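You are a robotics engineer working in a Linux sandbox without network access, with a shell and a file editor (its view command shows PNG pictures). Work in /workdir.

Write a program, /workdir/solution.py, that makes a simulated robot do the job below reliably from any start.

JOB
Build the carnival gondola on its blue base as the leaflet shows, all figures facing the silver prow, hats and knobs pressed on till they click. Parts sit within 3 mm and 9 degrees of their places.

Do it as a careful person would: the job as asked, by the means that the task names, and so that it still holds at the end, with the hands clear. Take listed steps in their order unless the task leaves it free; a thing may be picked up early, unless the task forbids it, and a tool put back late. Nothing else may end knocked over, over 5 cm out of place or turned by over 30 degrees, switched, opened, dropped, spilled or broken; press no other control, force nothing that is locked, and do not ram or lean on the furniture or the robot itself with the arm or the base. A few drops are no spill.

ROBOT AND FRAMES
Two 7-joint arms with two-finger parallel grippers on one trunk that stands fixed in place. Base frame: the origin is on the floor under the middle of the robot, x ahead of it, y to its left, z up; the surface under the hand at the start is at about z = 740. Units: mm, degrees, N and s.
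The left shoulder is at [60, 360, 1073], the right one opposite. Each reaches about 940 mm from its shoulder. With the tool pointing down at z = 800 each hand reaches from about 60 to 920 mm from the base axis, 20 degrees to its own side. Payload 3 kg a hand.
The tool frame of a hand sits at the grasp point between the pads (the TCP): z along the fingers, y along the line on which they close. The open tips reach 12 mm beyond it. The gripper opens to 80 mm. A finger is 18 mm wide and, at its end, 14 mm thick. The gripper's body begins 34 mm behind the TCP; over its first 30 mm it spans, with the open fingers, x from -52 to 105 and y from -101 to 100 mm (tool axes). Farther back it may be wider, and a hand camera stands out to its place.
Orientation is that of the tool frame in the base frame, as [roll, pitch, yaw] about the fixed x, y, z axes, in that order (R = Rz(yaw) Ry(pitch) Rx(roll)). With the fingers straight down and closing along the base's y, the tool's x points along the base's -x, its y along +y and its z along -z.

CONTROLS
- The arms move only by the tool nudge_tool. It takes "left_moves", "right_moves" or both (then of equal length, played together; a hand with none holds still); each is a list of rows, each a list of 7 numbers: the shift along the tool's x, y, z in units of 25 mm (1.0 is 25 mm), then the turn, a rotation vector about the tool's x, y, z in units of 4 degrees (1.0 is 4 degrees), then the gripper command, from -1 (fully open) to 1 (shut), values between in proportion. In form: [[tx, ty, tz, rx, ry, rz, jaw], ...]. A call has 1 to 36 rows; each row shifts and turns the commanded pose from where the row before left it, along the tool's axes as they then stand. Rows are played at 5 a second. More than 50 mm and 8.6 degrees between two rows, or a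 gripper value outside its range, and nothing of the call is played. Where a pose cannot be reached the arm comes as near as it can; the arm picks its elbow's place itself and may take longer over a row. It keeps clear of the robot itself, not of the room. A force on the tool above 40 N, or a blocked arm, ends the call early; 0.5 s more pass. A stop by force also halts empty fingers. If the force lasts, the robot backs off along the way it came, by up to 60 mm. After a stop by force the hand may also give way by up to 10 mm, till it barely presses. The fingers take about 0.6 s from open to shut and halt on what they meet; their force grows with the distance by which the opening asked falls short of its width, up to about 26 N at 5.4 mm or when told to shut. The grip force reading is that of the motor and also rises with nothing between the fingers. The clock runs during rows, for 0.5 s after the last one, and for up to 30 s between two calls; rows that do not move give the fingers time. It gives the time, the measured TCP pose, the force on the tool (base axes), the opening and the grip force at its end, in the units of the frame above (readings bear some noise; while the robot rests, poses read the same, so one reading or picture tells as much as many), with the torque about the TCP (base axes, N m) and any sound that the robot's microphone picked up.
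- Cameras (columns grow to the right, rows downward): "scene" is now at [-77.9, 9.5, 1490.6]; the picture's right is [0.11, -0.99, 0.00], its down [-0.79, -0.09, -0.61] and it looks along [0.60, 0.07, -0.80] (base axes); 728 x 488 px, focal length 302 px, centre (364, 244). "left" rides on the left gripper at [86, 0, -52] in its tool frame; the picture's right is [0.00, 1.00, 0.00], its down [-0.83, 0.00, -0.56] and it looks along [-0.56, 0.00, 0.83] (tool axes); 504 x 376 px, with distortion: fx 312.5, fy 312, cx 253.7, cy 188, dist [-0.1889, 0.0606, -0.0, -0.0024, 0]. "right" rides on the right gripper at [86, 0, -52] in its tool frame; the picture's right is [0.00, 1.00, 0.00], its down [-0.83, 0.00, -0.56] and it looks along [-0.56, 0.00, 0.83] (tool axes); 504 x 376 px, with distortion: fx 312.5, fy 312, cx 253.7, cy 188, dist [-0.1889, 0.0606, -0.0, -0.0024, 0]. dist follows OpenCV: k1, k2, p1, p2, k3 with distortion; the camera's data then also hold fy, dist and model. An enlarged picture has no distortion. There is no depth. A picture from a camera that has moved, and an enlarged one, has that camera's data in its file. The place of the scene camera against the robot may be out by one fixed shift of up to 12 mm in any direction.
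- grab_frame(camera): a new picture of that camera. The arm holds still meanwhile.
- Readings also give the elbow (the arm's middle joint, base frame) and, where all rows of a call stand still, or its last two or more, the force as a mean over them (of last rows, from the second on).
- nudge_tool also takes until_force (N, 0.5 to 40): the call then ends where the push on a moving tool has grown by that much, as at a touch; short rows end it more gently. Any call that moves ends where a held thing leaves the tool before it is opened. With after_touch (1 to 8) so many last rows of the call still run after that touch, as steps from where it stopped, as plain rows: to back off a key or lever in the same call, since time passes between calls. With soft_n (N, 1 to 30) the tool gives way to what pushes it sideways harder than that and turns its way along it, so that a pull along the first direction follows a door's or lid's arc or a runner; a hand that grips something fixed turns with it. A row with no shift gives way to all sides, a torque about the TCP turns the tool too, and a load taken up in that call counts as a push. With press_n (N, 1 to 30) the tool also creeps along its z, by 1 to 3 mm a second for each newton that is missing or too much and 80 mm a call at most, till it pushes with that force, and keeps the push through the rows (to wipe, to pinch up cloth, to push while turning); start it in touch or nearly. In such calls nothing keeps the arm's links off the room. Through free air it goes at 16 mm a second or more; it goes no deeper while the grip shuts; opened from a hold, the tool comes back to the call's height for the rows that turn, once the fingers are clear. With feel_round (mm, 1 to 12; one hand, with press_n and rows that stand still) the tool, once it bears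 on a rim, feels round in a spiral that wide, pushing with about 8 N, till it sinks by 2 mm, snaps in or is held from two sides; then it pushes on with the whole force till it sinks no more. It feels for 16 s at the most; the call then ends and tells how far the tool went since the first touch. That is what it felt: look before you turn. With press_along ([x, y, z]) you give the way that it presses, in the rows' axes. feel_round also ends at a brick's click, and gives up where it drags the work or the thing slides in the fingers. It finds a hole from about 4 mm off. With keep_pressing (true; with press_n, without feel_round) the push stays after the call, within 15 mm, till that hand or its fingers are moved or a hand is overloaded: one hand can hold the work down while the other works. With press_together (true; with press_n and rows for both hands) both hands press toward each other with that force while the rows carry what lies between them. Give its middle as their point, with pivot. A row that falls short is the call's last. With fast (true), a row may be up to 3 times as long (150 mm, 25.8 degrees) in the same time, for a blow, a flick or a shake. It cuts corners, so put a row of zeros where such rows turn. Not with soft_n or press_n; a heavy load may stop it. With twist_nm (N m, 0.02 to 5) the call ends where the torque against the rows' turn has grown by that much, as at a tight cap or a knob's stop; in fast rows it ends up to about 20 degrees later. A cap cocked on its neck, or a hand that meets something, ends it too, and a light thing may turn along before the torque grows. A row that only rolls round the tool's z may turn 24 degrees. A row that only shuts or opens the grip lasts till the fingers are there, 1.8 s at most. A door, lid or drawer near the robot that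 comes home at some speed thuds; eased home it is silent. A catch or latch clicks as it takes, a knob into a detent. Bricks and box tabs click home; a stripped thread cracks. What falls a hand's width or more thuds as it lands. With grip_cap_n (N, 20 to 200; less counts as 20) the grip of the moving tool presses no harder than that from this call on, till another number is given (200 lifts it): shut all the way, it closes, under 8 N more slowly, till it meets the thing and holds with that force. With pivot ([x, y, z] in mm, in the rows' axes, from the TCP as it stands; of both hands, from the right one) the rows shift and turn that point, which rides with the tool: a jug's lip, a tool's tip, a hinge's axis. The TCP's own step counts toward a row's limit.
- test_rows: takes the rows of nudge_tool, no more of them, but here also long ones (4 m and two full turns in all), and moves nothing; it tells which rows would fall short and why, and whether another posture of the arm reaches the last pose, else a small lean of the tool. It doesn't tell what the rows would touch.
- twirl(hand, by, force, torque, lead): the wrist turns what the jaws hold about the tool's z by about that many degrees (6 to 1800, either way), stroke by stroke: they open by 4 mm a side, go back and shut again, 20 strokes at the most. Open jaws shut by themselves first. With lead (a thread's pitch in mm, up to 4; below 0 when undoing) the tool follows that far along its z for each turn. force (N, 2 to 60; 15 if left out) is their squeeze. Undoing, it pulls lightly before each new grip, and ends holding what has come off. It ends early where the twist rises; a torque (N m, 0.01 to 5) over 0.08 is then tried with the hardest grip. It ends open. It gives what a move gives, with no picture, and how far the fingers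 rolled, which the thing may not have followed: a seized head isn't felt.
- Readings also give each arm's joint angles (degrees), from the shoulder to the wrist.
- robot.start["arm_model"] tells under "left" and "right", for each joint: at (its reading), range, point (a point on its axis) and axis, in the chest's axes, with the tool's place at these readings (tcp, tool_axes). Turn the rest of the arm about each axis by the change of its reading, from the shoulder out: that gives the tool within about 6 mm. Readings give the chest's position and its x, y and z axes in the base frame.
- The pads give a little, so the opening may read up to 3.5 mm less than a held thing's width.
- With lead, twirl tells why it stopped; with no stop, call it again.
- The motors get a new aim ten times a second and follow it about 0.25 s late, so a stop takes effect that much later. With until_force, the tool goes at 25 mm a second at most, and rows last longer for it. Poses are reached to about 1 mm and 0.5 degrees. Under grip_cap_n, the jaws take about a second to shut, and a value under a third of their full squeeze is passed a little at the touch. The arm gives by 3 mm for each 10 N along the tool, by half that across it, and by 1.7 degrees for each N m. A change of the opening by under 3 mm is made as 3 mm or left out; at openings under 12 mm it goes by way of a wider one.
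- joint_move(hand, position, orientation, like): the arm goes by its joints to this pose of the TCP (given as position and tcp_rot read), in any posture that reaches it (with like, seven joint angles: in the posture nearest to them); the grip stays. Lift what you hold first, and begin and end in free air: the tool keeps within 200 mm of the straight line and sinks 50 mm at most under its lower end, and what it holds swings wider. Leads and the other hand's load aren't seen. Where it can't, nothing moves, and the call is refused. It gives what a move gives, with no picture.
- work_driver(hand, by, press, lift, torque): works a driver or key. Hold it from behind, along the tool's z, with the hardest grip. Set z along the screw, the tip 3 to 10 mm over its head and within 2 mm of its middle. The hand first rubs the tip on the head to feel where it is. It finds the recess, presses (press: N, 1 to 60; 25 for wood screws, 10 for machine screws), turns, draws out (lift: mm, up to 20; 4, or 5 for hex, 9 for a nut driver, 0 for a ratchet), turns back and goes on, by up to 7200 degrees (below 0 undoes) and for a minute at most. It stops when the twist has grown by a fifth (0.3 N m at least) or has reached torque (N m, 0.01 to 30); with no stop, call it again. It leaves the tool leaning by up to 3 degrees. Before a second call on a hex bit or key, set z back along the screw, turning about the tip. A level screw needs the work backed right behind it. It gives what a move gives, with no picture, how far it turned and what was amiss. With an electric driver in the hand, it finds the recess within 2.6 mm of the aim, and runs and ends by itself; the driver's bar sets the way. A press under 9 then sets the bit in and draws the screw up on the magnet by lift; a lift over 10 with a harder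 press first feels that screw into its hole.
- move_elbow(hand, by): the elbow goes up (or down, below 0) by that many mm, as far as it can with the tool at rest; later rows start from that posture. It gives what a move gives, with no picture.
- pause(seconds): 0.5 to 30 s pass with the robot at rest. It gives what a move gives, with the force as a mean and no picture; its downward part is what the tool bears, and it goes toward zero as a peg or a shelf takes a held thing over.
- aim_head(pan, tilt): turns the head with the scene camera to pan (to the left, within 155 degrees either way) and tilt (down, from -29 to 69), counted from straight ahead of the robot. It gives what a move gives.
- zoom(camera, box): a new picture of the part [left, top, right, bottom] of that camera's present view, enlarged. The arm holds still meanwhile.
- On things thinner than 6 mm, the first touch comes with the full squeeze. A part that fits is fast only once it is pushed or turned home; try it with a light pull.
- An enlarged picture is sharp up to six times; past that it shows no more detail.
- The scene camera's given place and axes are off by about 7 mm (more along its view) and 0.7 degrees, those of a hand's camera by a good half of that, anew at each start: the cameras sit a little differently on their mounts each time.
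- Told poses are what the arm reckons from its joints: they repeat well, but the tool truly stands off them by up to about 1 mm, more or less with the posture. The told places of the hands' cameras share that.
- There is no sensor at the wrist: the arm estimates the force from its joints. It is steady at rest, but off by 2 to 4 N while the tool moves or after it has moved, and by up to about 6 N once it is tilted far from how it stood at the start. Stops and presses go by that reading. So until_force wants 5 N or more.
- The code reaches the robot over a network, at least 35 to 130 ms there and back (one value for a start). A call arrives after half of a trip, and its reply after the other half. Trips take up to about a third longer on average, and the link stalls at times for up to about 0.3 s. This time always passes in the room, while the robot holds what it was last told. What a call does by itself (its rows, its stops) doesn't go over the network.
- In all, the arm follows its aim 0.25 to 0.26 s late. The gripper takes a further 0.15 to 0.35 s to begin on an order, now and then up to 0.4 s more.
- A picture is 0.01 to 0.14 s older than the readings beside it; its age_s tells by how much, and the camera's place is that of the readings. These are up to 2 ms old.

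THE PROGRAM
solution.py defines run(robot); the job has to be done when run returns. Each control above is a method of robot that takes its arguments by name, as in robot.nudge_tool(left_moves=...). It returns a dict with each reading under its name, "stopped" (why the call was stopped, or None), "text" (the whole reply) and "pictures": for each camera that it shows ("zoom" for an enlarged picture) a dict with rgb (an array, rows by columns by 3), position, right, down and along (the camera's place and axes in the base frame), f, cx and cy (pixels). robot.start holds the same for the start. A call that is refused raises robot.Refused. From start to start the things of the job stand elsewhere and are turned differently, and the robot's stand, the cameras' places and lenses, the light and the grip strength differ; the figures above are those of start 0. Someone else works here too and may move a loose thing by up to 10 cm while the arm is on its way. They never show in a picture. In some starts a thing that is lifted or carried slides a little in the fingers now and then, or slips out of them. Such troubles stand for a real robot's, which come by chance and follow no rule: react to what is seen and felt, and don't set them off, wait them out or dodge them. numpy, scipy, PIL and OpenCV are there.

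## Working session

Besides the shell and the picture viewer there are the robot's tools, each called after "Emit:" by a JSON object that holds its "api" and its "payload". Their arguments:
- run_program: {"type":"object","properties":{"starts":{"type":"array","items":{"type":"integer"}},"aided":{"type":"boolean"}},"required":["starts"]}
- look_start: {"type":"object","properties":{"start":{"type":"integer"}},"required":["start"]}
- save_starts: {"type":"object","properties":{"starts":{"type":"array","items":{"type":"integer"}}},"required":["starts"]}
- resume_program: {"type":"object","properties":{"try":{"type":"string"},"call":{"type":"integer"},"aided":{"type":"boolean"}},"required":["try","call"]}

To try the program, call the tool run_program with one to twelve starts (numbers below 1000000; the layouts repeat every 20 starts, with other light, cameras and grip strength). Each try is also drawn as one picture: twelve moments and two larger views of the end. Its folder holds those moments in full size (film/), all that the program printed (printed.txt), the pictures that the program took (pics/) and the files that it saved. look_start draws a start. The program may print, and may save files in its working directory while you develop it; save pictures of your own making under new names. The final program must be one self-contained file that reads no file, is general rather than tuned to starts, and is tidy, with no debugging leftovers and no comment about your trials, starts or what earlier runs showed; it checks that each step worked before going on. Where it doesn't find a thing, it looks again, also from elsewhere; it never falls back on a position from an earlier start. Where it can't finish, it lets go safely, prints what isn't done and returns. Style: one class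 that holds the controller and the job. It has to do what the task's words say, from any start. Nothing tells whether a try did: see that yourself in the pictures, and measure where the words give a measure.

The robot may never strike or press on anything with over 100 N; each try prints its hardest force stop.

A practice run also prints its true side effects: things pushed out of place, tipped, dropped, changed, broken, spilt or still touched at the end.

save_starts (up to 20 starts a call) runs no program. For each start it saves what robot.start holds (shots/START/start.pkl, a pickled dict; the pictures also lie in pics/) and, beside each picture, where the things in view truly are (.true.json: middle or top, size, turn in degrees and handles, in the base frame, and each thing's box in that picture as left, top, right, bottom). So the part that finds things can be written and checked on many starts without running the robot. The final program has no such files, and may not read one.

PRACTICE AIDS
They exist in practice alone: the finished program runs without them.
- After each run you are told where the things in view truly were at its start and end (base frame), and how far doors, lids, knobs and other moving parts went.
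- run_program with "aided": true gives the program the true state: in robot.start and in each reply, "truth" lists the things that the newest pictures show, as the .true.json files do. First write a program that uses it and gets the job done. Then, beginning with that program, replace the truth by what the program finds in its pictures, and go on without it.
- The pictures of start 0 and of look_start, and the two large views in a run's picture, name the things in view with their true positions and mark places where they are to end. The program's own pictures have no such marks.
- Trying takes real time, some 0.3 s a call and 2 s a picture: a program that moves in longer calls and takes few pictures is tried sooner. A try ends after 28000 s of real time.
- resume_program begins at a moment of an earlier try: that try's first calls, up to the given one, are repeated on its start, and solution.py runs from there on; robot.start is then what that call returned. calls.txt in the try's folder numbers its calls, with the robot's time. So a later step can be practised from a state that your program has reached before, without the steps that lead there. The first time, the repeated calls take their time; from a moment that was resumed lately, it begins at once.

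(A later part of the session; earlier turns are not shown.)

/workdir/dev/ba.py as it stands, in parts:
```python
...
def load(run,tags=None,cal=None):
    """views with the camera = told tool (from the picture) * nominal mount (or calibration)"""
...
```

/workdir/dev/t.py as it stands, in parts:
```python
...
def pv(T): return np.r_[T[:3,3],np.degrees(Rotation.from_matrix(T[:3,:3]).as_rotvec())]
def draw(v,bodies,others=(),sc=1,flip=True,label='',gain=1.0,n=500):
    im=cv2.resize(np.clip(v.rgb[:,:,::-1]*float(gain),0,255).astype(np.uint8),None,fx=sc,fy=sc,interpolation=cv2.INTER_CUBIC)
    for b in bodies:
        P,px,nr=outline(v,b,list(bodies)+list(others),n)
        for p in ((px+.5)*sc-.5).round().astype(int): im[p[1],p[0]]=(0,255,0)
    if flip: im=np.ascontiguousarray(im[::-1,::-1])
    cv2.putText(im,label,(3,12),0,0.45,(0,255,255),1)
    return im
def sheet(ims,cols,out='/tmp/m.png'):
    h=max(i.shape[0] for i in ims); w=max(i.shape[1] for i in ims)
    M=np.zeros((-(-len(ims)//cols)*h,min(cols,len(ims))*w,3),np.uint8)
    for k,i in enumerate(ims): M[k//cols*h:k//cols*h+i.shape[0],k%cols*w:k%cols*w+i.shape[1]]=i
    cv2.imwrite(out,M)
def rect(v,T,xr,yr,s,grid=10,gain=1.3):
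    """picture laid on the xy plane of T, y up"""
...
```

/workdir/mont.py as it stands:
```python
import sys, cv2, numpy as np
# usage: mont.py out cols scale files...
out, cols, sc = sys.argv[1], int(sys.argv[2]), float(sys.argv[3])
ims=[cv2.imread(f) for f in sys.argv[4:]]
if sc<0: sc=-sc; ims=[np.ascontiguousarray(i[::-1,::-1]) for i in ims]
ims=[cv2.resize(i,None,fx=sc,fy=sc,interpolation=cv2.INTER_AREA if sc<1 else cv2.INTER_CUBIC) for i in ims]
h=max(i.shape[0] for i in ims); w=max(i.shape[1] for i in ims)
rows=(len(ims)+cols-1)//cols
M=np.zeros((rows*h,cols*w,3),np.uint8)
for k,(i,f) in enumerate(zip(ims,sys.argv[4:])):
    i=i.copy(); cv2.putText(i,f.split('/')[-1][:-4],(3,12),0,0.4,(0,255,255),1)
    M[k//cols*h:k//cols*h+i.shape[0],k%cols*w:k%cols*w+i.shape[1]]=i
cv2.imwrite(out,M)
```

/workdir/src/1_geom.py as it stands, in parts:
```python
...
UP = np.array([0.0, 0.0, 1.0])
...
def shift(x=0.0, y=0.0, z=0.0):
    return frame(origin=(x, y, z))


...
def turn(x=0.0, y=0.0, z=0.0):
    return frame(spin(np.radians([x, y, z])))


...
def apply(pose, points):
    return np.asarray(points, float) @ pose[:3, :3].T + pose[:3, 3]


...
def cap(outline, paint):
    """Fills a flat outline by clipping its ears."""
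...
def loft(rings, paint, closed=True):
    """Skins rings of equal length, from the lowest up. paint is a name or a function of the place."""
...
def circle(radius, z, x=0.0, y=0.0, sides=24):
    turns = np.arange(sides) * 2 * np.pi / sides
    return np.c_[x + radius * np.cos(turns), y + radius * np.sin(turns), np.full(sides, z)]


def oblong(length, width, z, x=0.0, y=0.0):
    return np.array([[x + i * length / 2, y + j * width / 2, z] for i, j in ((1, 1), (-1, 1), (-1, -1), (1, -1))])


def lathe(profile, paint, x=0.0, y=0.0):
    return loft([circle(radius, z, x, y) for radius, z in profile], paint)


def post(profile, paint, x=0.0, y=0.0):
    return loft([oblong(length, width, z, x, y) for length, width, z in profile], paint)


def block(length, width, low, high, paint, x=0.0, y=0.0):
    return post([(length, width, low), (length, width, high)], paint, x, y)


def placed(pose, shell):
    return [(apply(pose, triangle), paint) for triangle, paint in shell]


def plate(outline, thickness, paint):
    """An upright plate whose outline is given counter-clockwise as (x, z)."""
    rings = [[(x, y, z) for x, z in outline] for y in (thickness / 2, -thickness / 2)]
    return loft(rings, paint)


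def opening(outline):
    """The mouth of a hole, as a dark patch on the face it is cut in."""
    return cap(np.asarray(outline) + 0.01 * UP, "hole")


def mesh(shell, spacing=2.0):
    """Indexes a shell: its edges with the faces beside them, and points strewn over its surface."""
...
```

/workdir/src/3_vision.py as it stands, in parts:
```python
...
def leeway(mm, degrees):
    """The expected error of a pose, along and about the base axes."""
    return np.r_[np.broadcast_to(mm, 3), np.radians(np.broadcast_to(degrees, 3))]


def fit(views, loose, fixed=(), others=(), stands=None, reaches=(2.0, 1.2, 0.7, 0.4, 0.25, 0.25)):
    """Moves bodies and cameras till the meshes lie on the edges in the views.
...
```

View /tmp/m.png

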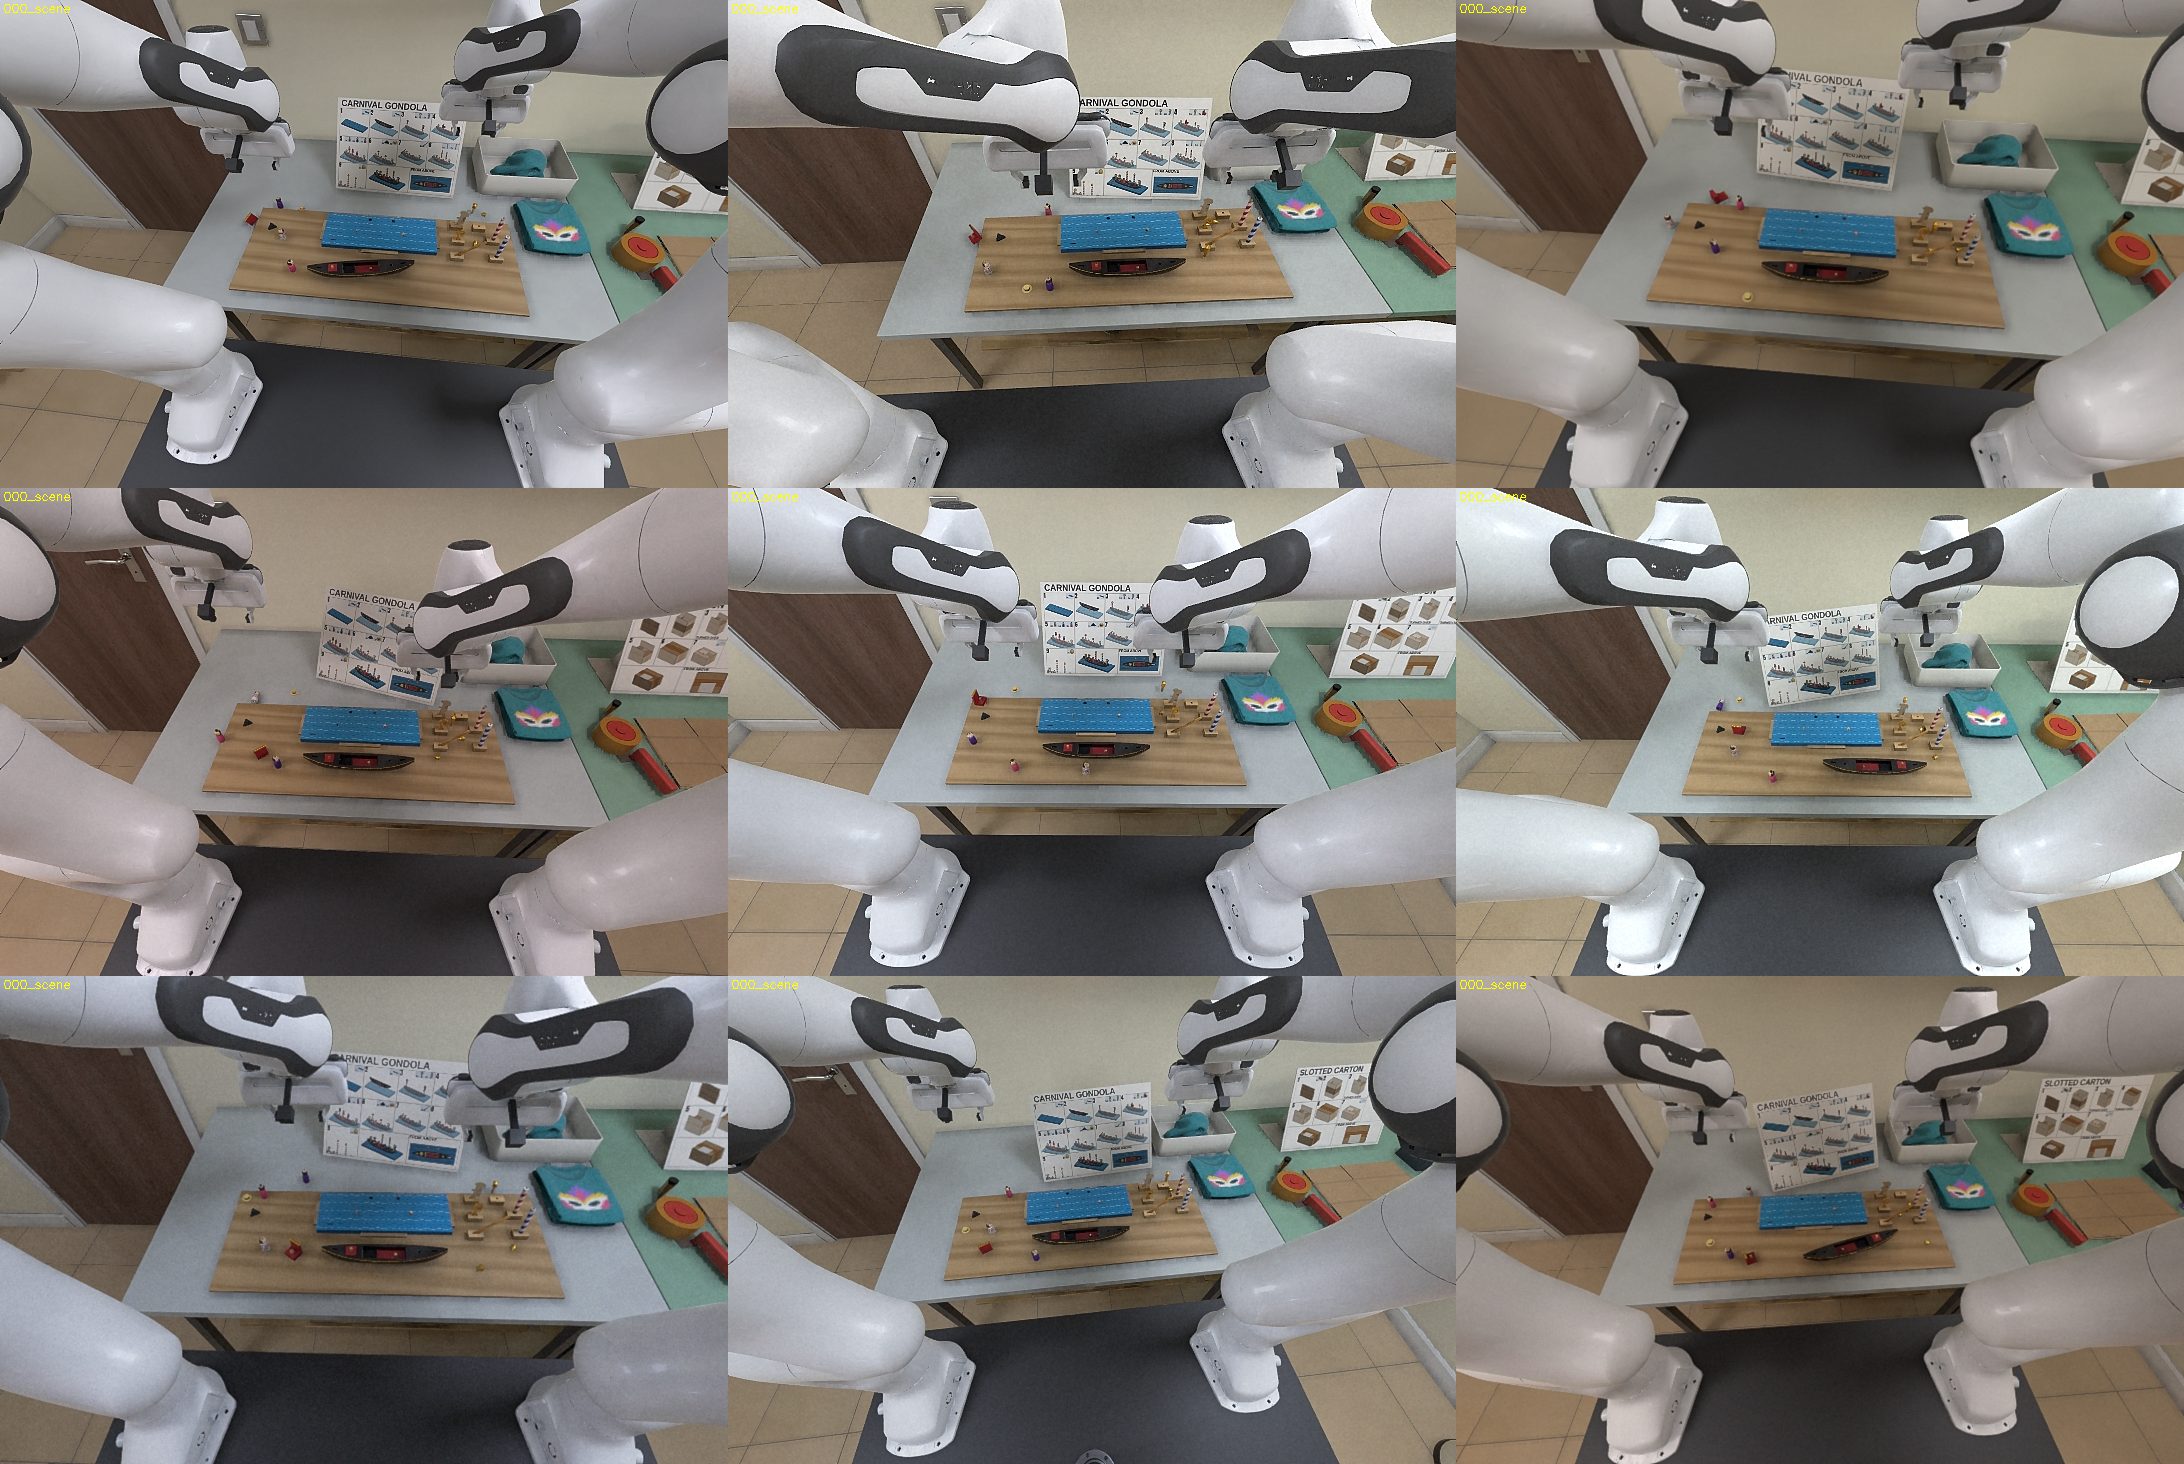

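```bash
cd /workdir && cat > /tmp/a.py <<'E'
exec(open('/workdir/dev/ba.py').read())
s=pickle.load(open('/workdir/shots/0/start.pkl','rb')); print(s['arm_model']['left']); print(s['text'][-300:])
for f in sorted(glob.glob('shots/0/pics/*.true.json')):
    d=json.load(open(f)); d=d if isinstance(d,list) else d['things']
    print([t for t in d if 'leaf' in t['name']])
print({k:(v if k!='rgb' else 0) for k,v in s['pictures']['scene'].items()})
cal=pickle.load(open('dev/cal.pkl','rb'))
V=load('007_start2',['base'],cal)
for v in V: print(v.k,v.tag,v.hand,round(v.f),v.camera[:3,3],v.camera[:3,2])
W=sorted(V,key=lambda v:v.f)[:4]
sheet([rect(v,shift(533,-20,757)@turn(z=-90),(-210,210),(-100,100),2.5,20) for v in W],2)
E
python3 /tmp/a.py;  python3 mont.py /tmp/m2.png 3 .8 runs/002_start0/pics/00[1-6]_zoom.png
```

```text
{'at': [-0.77, -15.91, 3.97, 142.2, 1.48, 53.69, 2.09], 'range': [[-164.0, 164.0], [-99.0, 99.0], [-164.0, 164.0], [6.0, 174.0], [-164.0, 164.0], [-33.0, 179.0], [-209.0, 119.0]], 'point': [[60.0, 360.0, 0.0], [60.0, 360.0, 0.0], [-26.6, 358.8, 303.9], [52.6, 354.2, 326.5], [410.5, 338.2, 165.5], [410.5, 338.2, 165.5], [498.4, 334.7, 58.5]], 'axis': [[0.0, 0.0, -1.0], [-0.0135, 0.9999, 0.0], [0.2742, 0.0037, -0.9617], [0.053, 0.9984, 0.019], [-0.8052, 0.0315, 0.5922], [0.0378, 0.9993, -0.0019], [0.0002, 0.0018, 1.0]], 'slides': [False, False, False, False, False, False, False], 'tcp': [498.4, 334.5, -41.5], 'tool_axes': [[-1.0, 0.0012, 0.0002], [0.0012, 1.0, -0.0018], [-0.0002, -0.0018, -1.0]]}

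right_moment: [0.0, 0.0, 0.0]
right_width: 80.0
right_gripper_force: 0.0
right_joint angles: [10.6, 12.1, 5.0, 105.8, -1.2, 62.2, 15.9]
right_elbow: [202.9, -325.9, 1365.0]
chest position: [0.0, 0.0, 1073.1]
chest axes: [[1.0, 0.0, 0.0], [0.0, 1.0, 0.0], [0.0, 0.0, 1.0]]
head pan, tilt: [6.3, 52.7]
[{'name': 'gondola leaflet', 'centre': [831.0, -7.0, 873.0], 'size': [420.0, 193.0, 265.0], 'yaw': -92.0, 'tilt': 0, 'foot_top_z': [740.0, 1005.0], 'box': [-10, 228, 186, 392]}]
[{'name': 'gondola leaflet', 'centre': [831.0, -7.0, 873.0], 'size': [420.0, 193.0, 265.0], 'yaw': -92.0, 'tilt': 0, 'foot_top_z': [740.0, 1005.0], 'box': [232, 136, 513, 393]}]
[{'name': 'gondola leaflet', 'centre': [831.0, -7.0, 873.0], 'size': [420.0, 193.0, 265.0], 'yaw': -92.0, 'tilt': 0, 'foot_top_z': [740.0, 1005.0], 'box': [336, 97, 466, 199]}]
{'position': array([ -77.9,    9.5, 1490.6]), 'right': array([ 0.11, -0.99,  0.  ]), 'down': array([-0.79, -0.09, -0.61]), 'along': array([ 0.6 ,  0.07, -0.8 ]), 'f': 302.1, 'cx': 364.0, 'cy': 244.0, 'age_s': 0.03, 'rgb': 0}
0 base right 853 [ 373.82  -17.86 1001.39] [ 0.56 -0.   -0.83]
1 base right 1047 [ 373.82  -17.86 1001.39] [ 0.56 -0.   -0.83]
2 base right 1053 [ 373.82  -17.86 1001.39] [ 0.56 -0.   -0.83]
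3 base right 831 [ 373.82  -17.86 1001.39] [ 0.56 -0.   -0.83]
4 base right 979 [ 373.82  -17.86 1001.39] [ 0.56 -0.   -0.83]
5 base right 1316 [ 529.8  -190.41 1017.17] [ 0.01  0.57 -0.82]
6 base right 1204 [ 529.8  -190.41 1017.17] [ 0.01  0.57 -0.82]
7 base right 970 [ 529.8  -190.41 1017.17] [ 0.01  0.57 -0.82]
8 base right 729 [ 529.8  -190.41 1017.17] [ 0.01  0.57 -0.82]
9 base right 730 [ 529.8  -190.41 1017.17] [ 0.01  0.57 -0.82]
10 base right 1014 [ 689.55  -50.42 1000.38] [-0.56  0.1  -0.82]
11 base right 986 [ 689.55  -50.42 1000.38] [-0.56  0.1  -0.82]
12 base right 936 [ 689.55  -50.42 1000.38] [-0.56  0.1  -0.82]
13 base right 885 [ 689.55  -50.42 1000.38] [-0.56  0.1  -0.82]
14 base right 757 [ 689.55  -50.42 1000.38] [-0.56  0.1  -0.82]
15 base right 756 [ 449.82  128.87 1017.38] [ 0.28 -0.49 -0.83]
16 base right 1001 [ 449.82  128.87 1017.38] [ 0.28 -0.49 -0.83]
17 base right 1218 [ 449.82  128.87 1017.38] [ 0.28 -0.49 -0.83]
18 base right 1260 [ 449.82  128.87 1017.48] [ 0.28 -0.49 -0.83]
19 base right 1335 [ 449.82  128.87 1017.48] [ 0.28 -0.49 -0.83]
20 base right 897 [ 533.06  -17.28 1049.56] [ 0.01  0.   -1.  ]
21 base right 1002 [ 533.06  -17.28 1049.46] [ 0.01  0.   -1.  ]
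22 base right 1013 [ 533.06  -17.28 1049.46] [ 0.01  0.   -1.  ]
23 base right 889 [ 533.06  -17.28 1049.46] [ 0.01  0.   -1.  ]
24 base right 892 [ 533.06  -17.28 1049.46] [ 0.01  0.   -1.  ]
25 base right 1571 [ 529.83 -293.35  898.54] [ 0.    0.9  -0.43]
26 base right 1291 [ 529.83 -293.35  898.54] [ 0.    0.9  -0.43]
27 base right 907 [ 529.82 -293.35  898.54] [ 0.    0.9  -0.43]
28 base right 550 [ 529.83 -293.35  898.54] [ 0.    0.9  -0.43]
29 base right 550 [ 529.83 -293.35  898.54] [ 0.    0.9  -0.43]
30 base right 755 [493.16 -56.73 983.2 ] [ 0.18  0.18 -0.97]
31 base right 819 [493.16 -56.73 983.2 ] [ 0.18  0.18 -0.97]
32 base right 746 [493.16 -56.73 983.2 ] [ 0.18  0.18 -0.97]
33 base right 608 [493.17 -56.73 983.2 ] [ 0.18  0.18 -0.97]
34 base right 632 [493.17 -56.73 983.2 ] [ 0.18  0.18 -0.97]
35 base right 605 [367.05 -17.46 886.15] [ 0.81 -0.   -0.58]
36 base right 756 [367.05 -17.46 886.15] [ 0.81 -0.   -0.58]
37 base right 761 [367.05 -17.46 886.15] [ 0.81 -0.   -0.58]
38 base right 582 [367.05 -17.46 886.15] [ 0.81 -0.   -0.58]
39 base right 766 [367.05 -17.46 886.15] [ 0.81 -0.   -0.58]
60 base left 849 [378.48 -19.87 986.21] [ 0.57 -0.   -0.82]
61 base left 1051 [378.48 -19.87 986.21] [ 0.57 -0.   -0.82]
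62 base left 1052 [378.48 -19.87 986.21] [ 0.57 -0.   -0.82]
63 base left 829 [378.48 -19.87 986.21] [ 0.57 -0.   -0.82]
64 base left 984 [378.48 -19.87 986.21] [ 0.57 -0.   -0.82]
65 base left 761 [ 531.92  145.8  1002.61] [-0.01 -0.57 -0.82]
66 base left 968 [ 531.92  145.8  1002.61] [-0.01 -0.57 -0.82]
67 base left 1207 [ 531.92  145.8  1002.61] [-0.01 -0.57 -0.82]
68 base left 1340 [ 531.92  145.8  1002.61] [-0.01 -0.57 -0.82]
69 base left 1311 [ 531.92  145.8  1002.61] [-0.01 -0.57 -0.82]
70 base left 909 [684.73   7.81 986.12] [-0.56 -0.09 -0.82]
71 base left 941 [684.73   7.91 986.12] [-0.56 -0.09 -0.82]
72 base left 981 [684.73   7.91 986.12] [-0.56 -0.09 -0.82]
73 base left 1009 [684.73   7.81 986.12] [-0.56 -0.09 -0.82]
74 base left 848 [684.73   7.81 986.12] [-0.56 -0.09 -0.82]
75 base left 1249 [ 450.24 -163.93 1002.43] [ 0.29  0.49 -0.82]
76 base left 1216 [ 450.24 -163.93 1002.43] [ 0.29  0.49 -0.82]
77 base left 1005 [ 450.24 -163.93 1002.43] [ 0.29  0.49 -0.82]
78 base left 736 [ 450.24 -163.93 1002.43] [ 0.29  0.49 -0.82]
79 base left 747 [ 450.24 -163.93 1002.43] [ 0.29  0.49 -0.82]
80 base left 895 [ 529.1   -20.7  1034.91] [ 0.01 -0.   -1.  ]
81 base left 1000 [ 529.1   -20.7  1034.91] [ 0.01 -0.   -1.  ]
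82 base left 1005 [ 529.1   -20.7  1034.91] [ 0.01 -0.   -1.  ]
83 base left 897 [ 529.1   -20.7  1034.91] [ 0.01 -0.   -1.  ]
84 base left 900 [ 529.1   -20.7  1034.91] [ 0.01 -0.   -1.  ]
85 base left 590 [531.47 242.77 887.87] [-0.   -0.9  -0.43]
86 base left 910 [531.37 242.77 887.87] [-0.   -0.9  -0.43]
87 base left 1289 [531.37 242.77 887.87] [-0.   -0.9  -0.43]
88 base left 1591 [531.37 242.87 887.87] [-0.   -0.9  -0.43]
89 base left 1603 [531.37 242.87 887.87] [-0.   -0.9  -0.43]
90 base left 607 [494.05  18.68 967.37] [ 0.17 -0.18 -0.97]
91 base left 741 [494.05  18.68 967.37] [ 0.17 -0.18 -0.97]
92 base left 823 [494.05  18.68 967.37] [ 0.17 -0.18 -0.97]
93 base left 752 [494.05  18.68 967.37] [ 0.17 -0.18 -0.97]
94 base left 840 [494.05  18.68 967.37] [ 0.17 -0.18 -0.97]
95 base left 608 [377.05 -21.73 873.53] [ 0.82  0.   -0.58]
96 base left 756 [377.05 -21.73 873.53] [ 0.82  0.   -0.58]
97 base left 759 [377.05 -21.73 873.53] [ 0.82  0.   -0.58]
98 base left 579 [377.05 -21.73 873.53] [ 0.82  0.   -0.58]
99 base left 772 [377.05 -21.73 873.53] [ 0.82  0.   -0.58]
```

View /tmp/m.png

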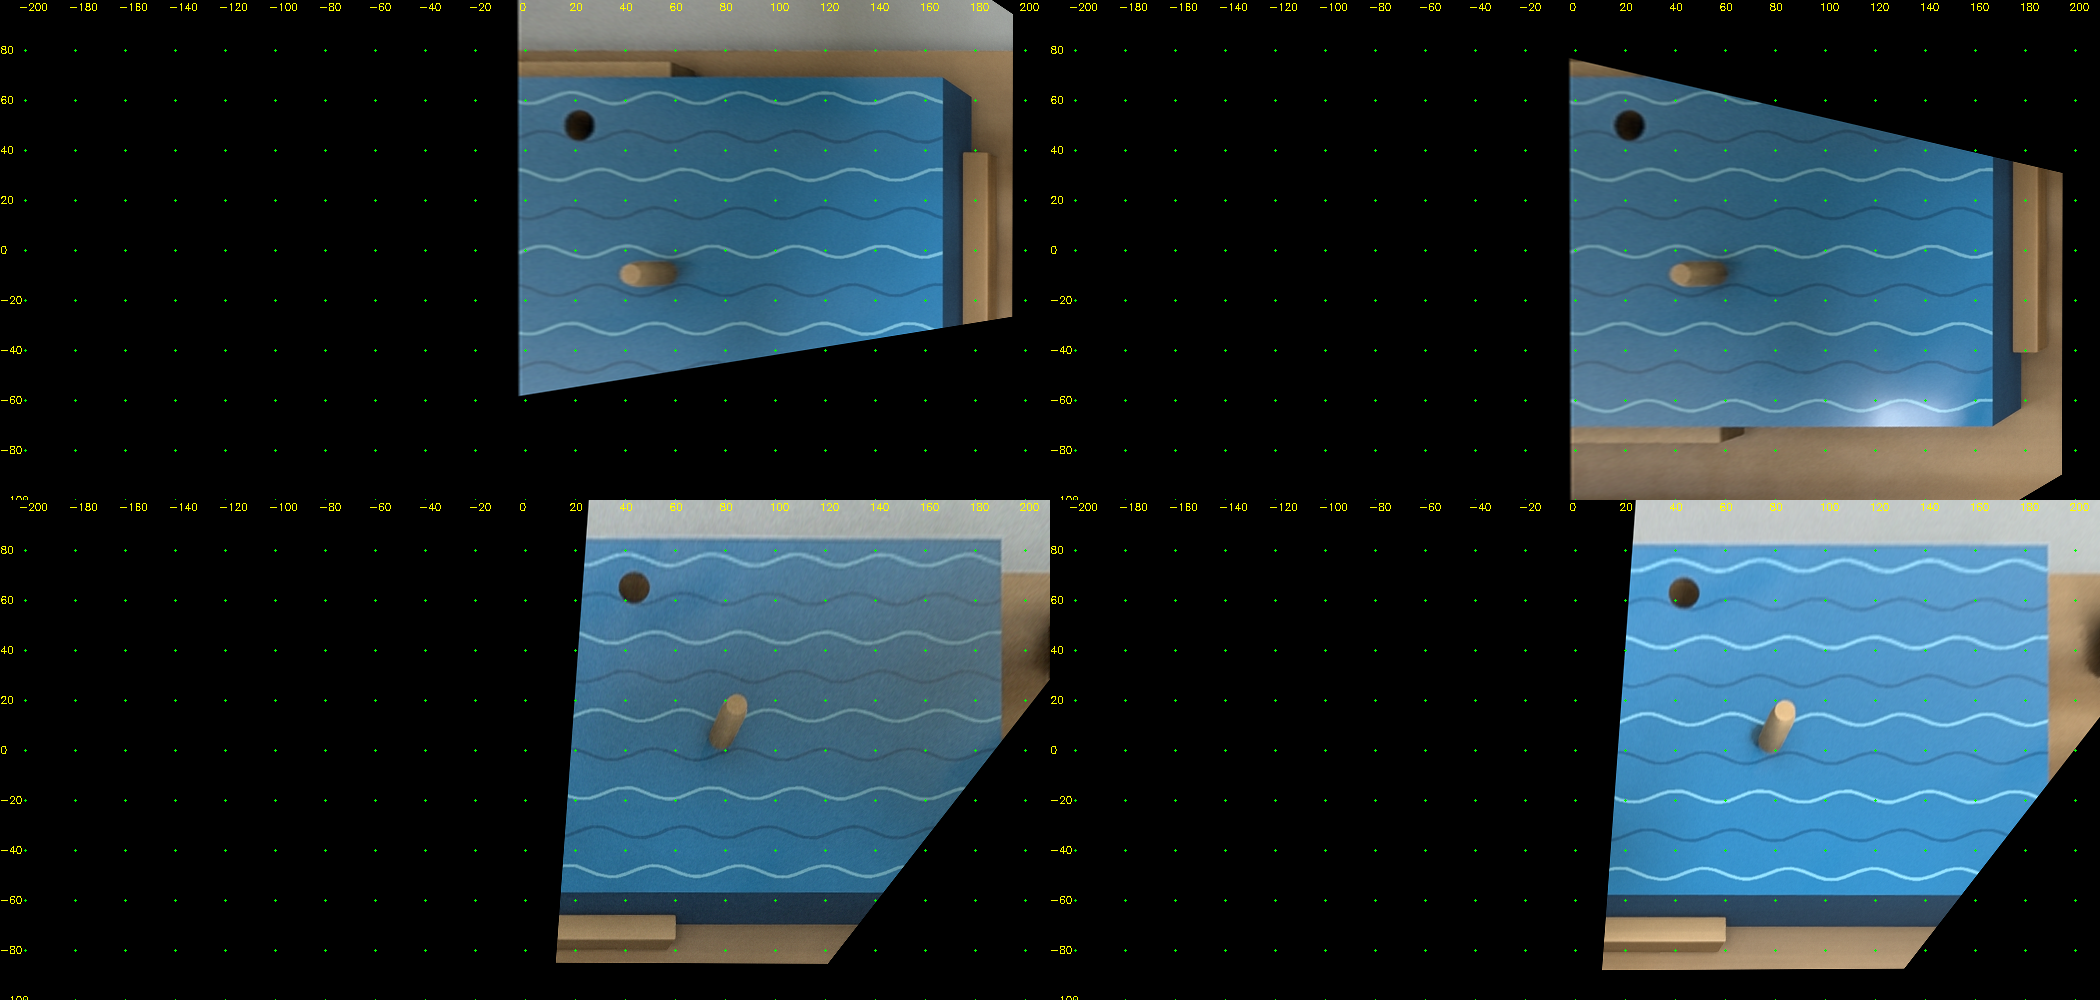

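View /tmp/m2.png

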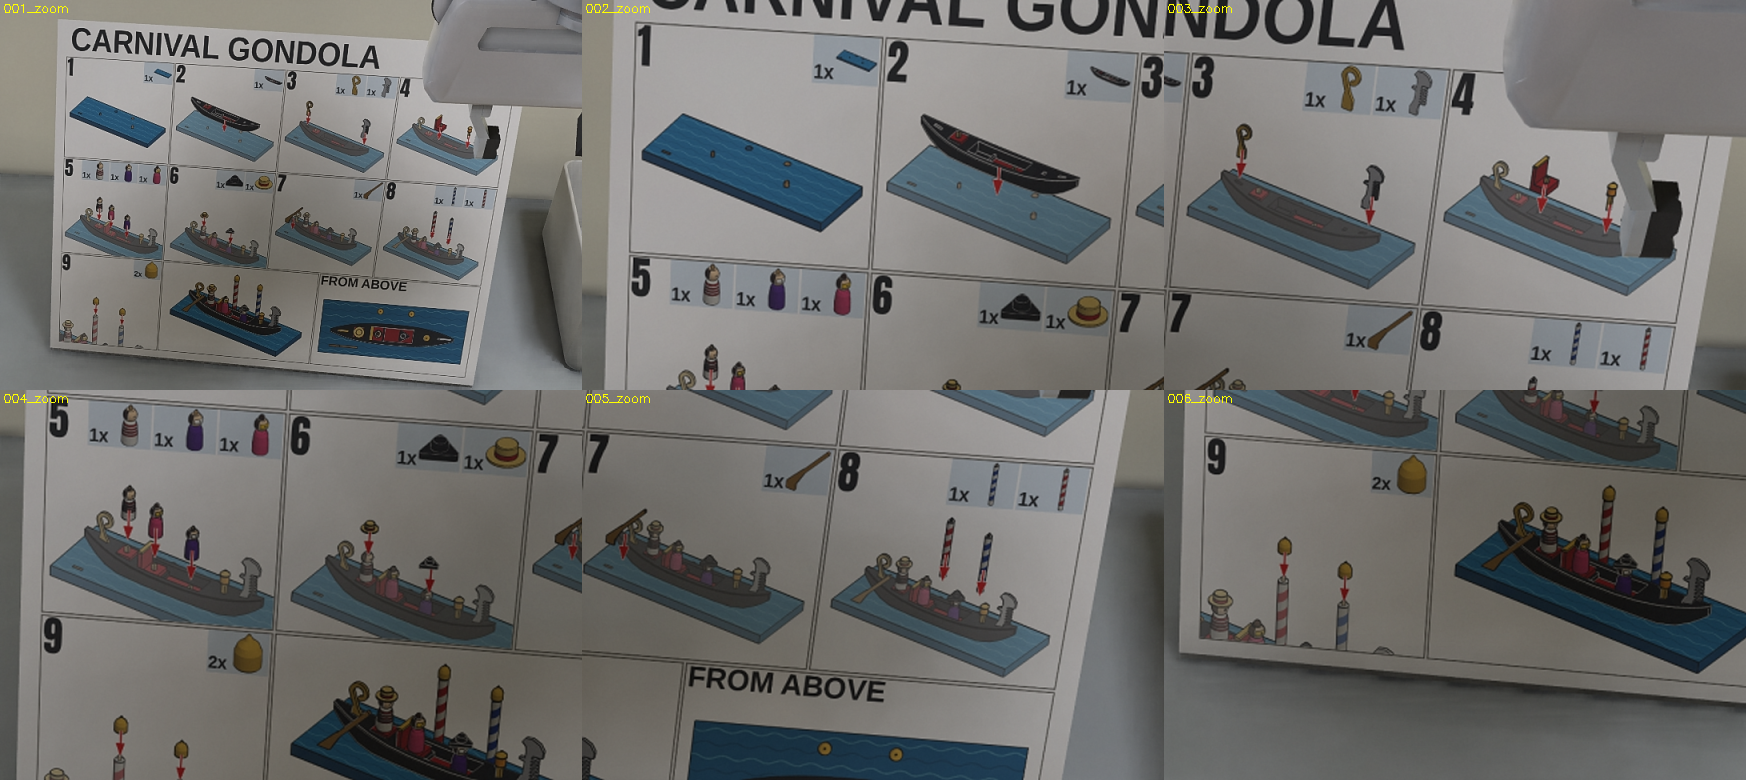

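```bash
cd /workdir && cat > src/2_models.py <<'E'
# ------------------------------------------------------------------------------------------- parts


def ball(radius, z, low, high, paint):
    return lathe([(radius * np.cos(a), z + radius * np.sin(a)) for a in np.radians(np.linspace(low, high, 8))], paint)


def square_peg(low, x):
    return post([(6, 6, low), (6, 6, low + 8.5), (4, 4, low + 10)], "wood", x)


def round_peg(radius, low, high, x=0.0, y=0.0):
    return lathe([(radius, low), (radius, high - 1.5), (radius - 1, high)], "wood", x, y)


def tabbed(length, outline, paint):
    """A plate with a chamfered tab at its foot."""
    return (plate([(-length / 2, 1.5), (length / 2, 1.5)] + outline, 4, paint)
            + post([(length - 2, 2, 0), (length, 4, 1.49)], paint))


def base_shell():
    holes = [circle(5.75, 0, -35, 47), circle(5.75, 0, 40, 47), oblong(16.4, 4.5, 0, -140, -46)]
    return (block(350, 130, -16, 0, "water") + sum(map(opening, holes), [])
            + round_peg(3, 0, 8, -72, -8) + round_peg(4.5, 0, 8, 72, -8))


def board_shell():
    """The board with the strips that hold the base and with the holders, in the frame of the base."""
    shell = block(820, 320, -27, -16, "wood", 0, -75)
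    for side in (-1, 1):
        shell += block(120, 10, -16, -10, "wood", 0, 71 * side) + block(10, 80, -16, -10, "wood", 181 * side)
    return shell + sum((block(38, 22, -16, 1, "wood", x, y) for x, y in HOLDERS.values()), [])


def hull_shell():
    stations = [0, 30, 60, 88, 110, 128, 141, 150]
    beams = [24.9, 24.6, 22.9, 19.4, 15.1, 10.4, 6.2, 2.9]
    decks = [24, 24.2, 25.6, 28.7, 32.5, 36.6, 40.2, 43]
    keels = [0, 0, 0, 0, 4.7, 13.8, 22.9, 30.5]

    def section(x, floor=None):
        beam, deck, keel = (np.interp(abs(x), stations, values) for values in (beams, decks, keels))
        well = 17 if abs(x) < 55 else 0.6 * beam
        side = [(0.72 * beam, keel), (beam, deck), (well, deck), (well, floor or deck)]
        return [(x, y, z) for y, z in side] + [(x, -y, z) for y, z in side[::-1]]

    def mouth(length, width, x):
        return opening([(u, v, np.interp(abs(u), stations, decks)) for u, v, _ in oblong(length, width, 0, x)])

    ends = [52] + stations[2:]
    sections = ([section(-x) for x in ends[::-1]] + [section(x, 7) for x in (-52, -30, 0, 30, 52)]
                + [section(x) for x in ends])
    return (loft(sections, "black") + mouth(14.5, 4.5, -119) + mouth(14.5, 4.5, 119) + mouth(6.6, 6.6, 85)
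            + block(24, 24, 24, 31, "red", -80) + square_peg(31, -80) + block(4, 34, 7, 14, "black", -19)
            + cap(oblong(69, 34, 7.3, 17.5), "red") + square_peg(8, 28))


def comb_shell():
    teeth = [(x, z + 5 * k) for k in range(6) for x, z in ((9, 22), (19, 22.6), (19, 25), (9, 25))]
    return tabbed(14, [(7, 14), *teeth, (10, 53), (24, 55), (25, 64), (19, 72), (8, 76), (-2, 74), (-6, 68), (0, 63),
                       (1, 56), (0, 47), (-8, 46), (-8, 43.5), (0, 42), (-1, 26), (-7, 14)], "silver")


def curl_shell():
    def spoke(degrees):
        return np.array([np.cos(np.radians(degrees)), np.sin(np.radians(degrees))])

    def spiral(degrees, out):
        share = (180 - degrees) / 270
        return [1.5, 43.9] + (11.05 - 2.55 * share - 1.25 * share ** 2 + out) * spoke(degrees)

    turns = np.linspace(160, -80, 13)
    return tabbed(14, [(7, 14), (1.25, 22.8), (-6.9, 43.8), *(spiral(a, -2.87) for a in turns),
                       *(spiral(-80, 0) + 2.87 * spoke(a) for a in (145, 190, 235)),
                       *(spiral(a, 2.87) for a in turns[::-1]), (-12.5, 43), (-5.55, 24.8), (-7, 14)], "gold")


def oar_shell():
    return tabbed(16, [(8, 13), (9, 13), (21, 35.2), (60.3, 81.1), (60.6, 83.8), (58.6, 86), (55.7, 85), (17.7, 40.6),
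                       (16.6, 40.6), (-9, 13), (-8, 13)], "wood")


def seat_shell():
    return (post([(28, 31.3, 0), (30, 33.3, 1.3), (30, 33.3, 12)], "red") + square_peg(12, 3)
            + block(5.7, 32.9, 12, 40.2, "red", -12.2) + block(5.8, 33.4, 40.2, 42.7, "gold", -12.2))


def lantern_shell():
    return (post([(4, 4, 0), (6, 6, 1.5), (6, 6, 27)], "gold")
            + lathe([(6.8, 27), (6.8, 28.3), (6.5, 28.3), (6.5, 40.2), (7.45, 40.2), (7.45, 41.8), (1.3, 47.6)], "gold"))


def figure_shell(dress, stripes, mask, crown):
    def band(low, high, start, end, paint):
        rings = [[apply(shift(z=37) @ turn(z=a) @ turn(y=-rise), [radius, 0, 0])
                  for radius, way in ((8.9, 1), (8.4, -1)) for a in np.linspace(start, end, 11)[::way]]
                 for rise in np.linspace(low, high, 1 + round((high - low) / 16))]
        return loft(rings, paint)

    marks = [13 + 3.35 * k + step for k in range(4) for step in (0, 2)] if stripes else []
    heights, radii = [0, 1, 12, 24, 27.9, 30], [9.3, 10, 10, 8.8, 7.3, 4.5]
    shell = lathe([(np.interp(z, heights, radii), z) for z in sorted(heights + marks)],
                  lambda point: stripes if np.searchsorted(marks, point[2]) % 2 else dress)
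    for y in (-3.25, 3.25):
        shell += placed(shift(0, y, 38.4) @ turn(y=90), loft([circle(1, z, sides=8) for z in (7.4, 8.5)], "black"))
    return (shell + ball(8.55, 37, -60, 61, "skin") + band(-38, 50.3, 80, 280, "hair")
            + (band(-9.5, 26.6, -70, 70, mask) if mask else []) + crown)


def straw_hat_shell():
    return lathe([(13, 0), (13, 1.5), (7.5, 1.5), (7.5, 4.85), (7.5, 9.3), (6.9, 10)],
                 lambda point: "red" if 2 < point[2] < 4.85 else "straw")


def black_hat_shell():
    brim = [apply(turn(z=corner) @ shift(13.4) @ turn(z=a), [2.4, 0, 0])
            for corner in (0, 120, 240) for a in (-60, -20, 20, 60)]
    return loft([brim, brim + 5 * UP], "black") + lathe([(6.45, 5), (6.45, 8.9), (4.95, 10.9)], "black")


def pole_shell(paint):
    return (lathe([(4.5, 0), (5.5, 1.5), (5.5, 14), (5.5, 104.5)], lambda point: paint if 15 < point[2] < 104 else "white")
            + round_peg(2.2, 104.5, 110))


def knob_shell():
    return (lathe([(5.95, 0), (6.95, 1), (6.95, 9), (5.5, 12.4), (2.5, 15), (0.6, 17.9)], "gold")
            + cap(circle(3.3, -0.01)[::-1], "hole"))


def finger_shell():
    """One finger, with its pad on the plane y = 0."""
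    def sections(rows):
        return [oblong(2 * half, outer - inner, z, 0, (inner + outer) / 2) for half, inner, outer, z in rows]

    return (loft(sections([(8.8, -0.05, 9.39, -5.02), (8.61, -0.05, 9.48, 10.28)]), "black")
            + loft(sections([(10.48, 17.39, 25.11, -22), (8.8, 7.76, 15.43, -5.02), (8.8, 9.4, 14.34, -5.01),
                             (8.61, 9.49, 14.26, 10.28)]), "white")
            + loft(sections([(8.5, 0, 14, 10.3), (6.5, 0, 14, 12)]), "plain")
            + loft(sections([(10.5, 17.4, 26, -34), (10.5, 17.4, 26, -22.1)]), "plain"))


def palm_shell():
    """The gripper's body with its camera and the wrist's last link."""
    return (block(40, 202, -100, -34, "plain") + block(62, 80, -107, -60, "plain")
            + block(26, 32, -80, -45, "plain", -39) + block(60, 14, -90, -62, "plain", 55)
            + placed(shift(92.5, 0, -64.5) @ turn(y=-34), block(25, 25, -12.5, 12.5, "plain"))
            + lathe([(46, -200), (46, -100)], "plain") + placed(turn(z=225), block(60, 60, -145, -110, "plain", 62)))


HOLDERS = {"curl": (240, -10), "comb": (240, 50), "oar": (232, -70), "lantern": (300, 50), "red pole": (345, 0),
           "blue pole": (345, -65)}
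FINGER, PALM = mesh(finger_shell(), 2.5), mesh(palm_shell(), 9)
BASE, BOARD = mesh(base_shell(), 10), mesh(board_shell(), 30)
LEAFLET = mesh(placed(turn(x=-28), block(420, 2, 0, 299, "white")), 20)


E
cat > /tmp/a.py <<'E'
exec(open('/workdir/dev/ba.py').read())
cal=pickle.load(open('dev/cal.pkl','rb'))
V=load('007_start6',['hull'],cal)
b=Record(mesh=mesh(hull_shell()),pose=shift(396,-20,751)@turn(z=-90))
t=time.time(); fit(V,[(b,leeway(2,1))],stands={v.stand:leeway(.4,.06) for v in V}); print(time.time()-t,len(V),pv(b.pose))
sheet([draw(v,[b],gain=1.8,sc=1.4,n=250) for v in V[0:2]+V[3:6]+V[7:8]+V[10:13]],3)
E
python3 /tmp/a.py
```

```text
0.4092066287994385 24 [396.06 -19.88 750.89  -0.06   0.07 -89.97]
```

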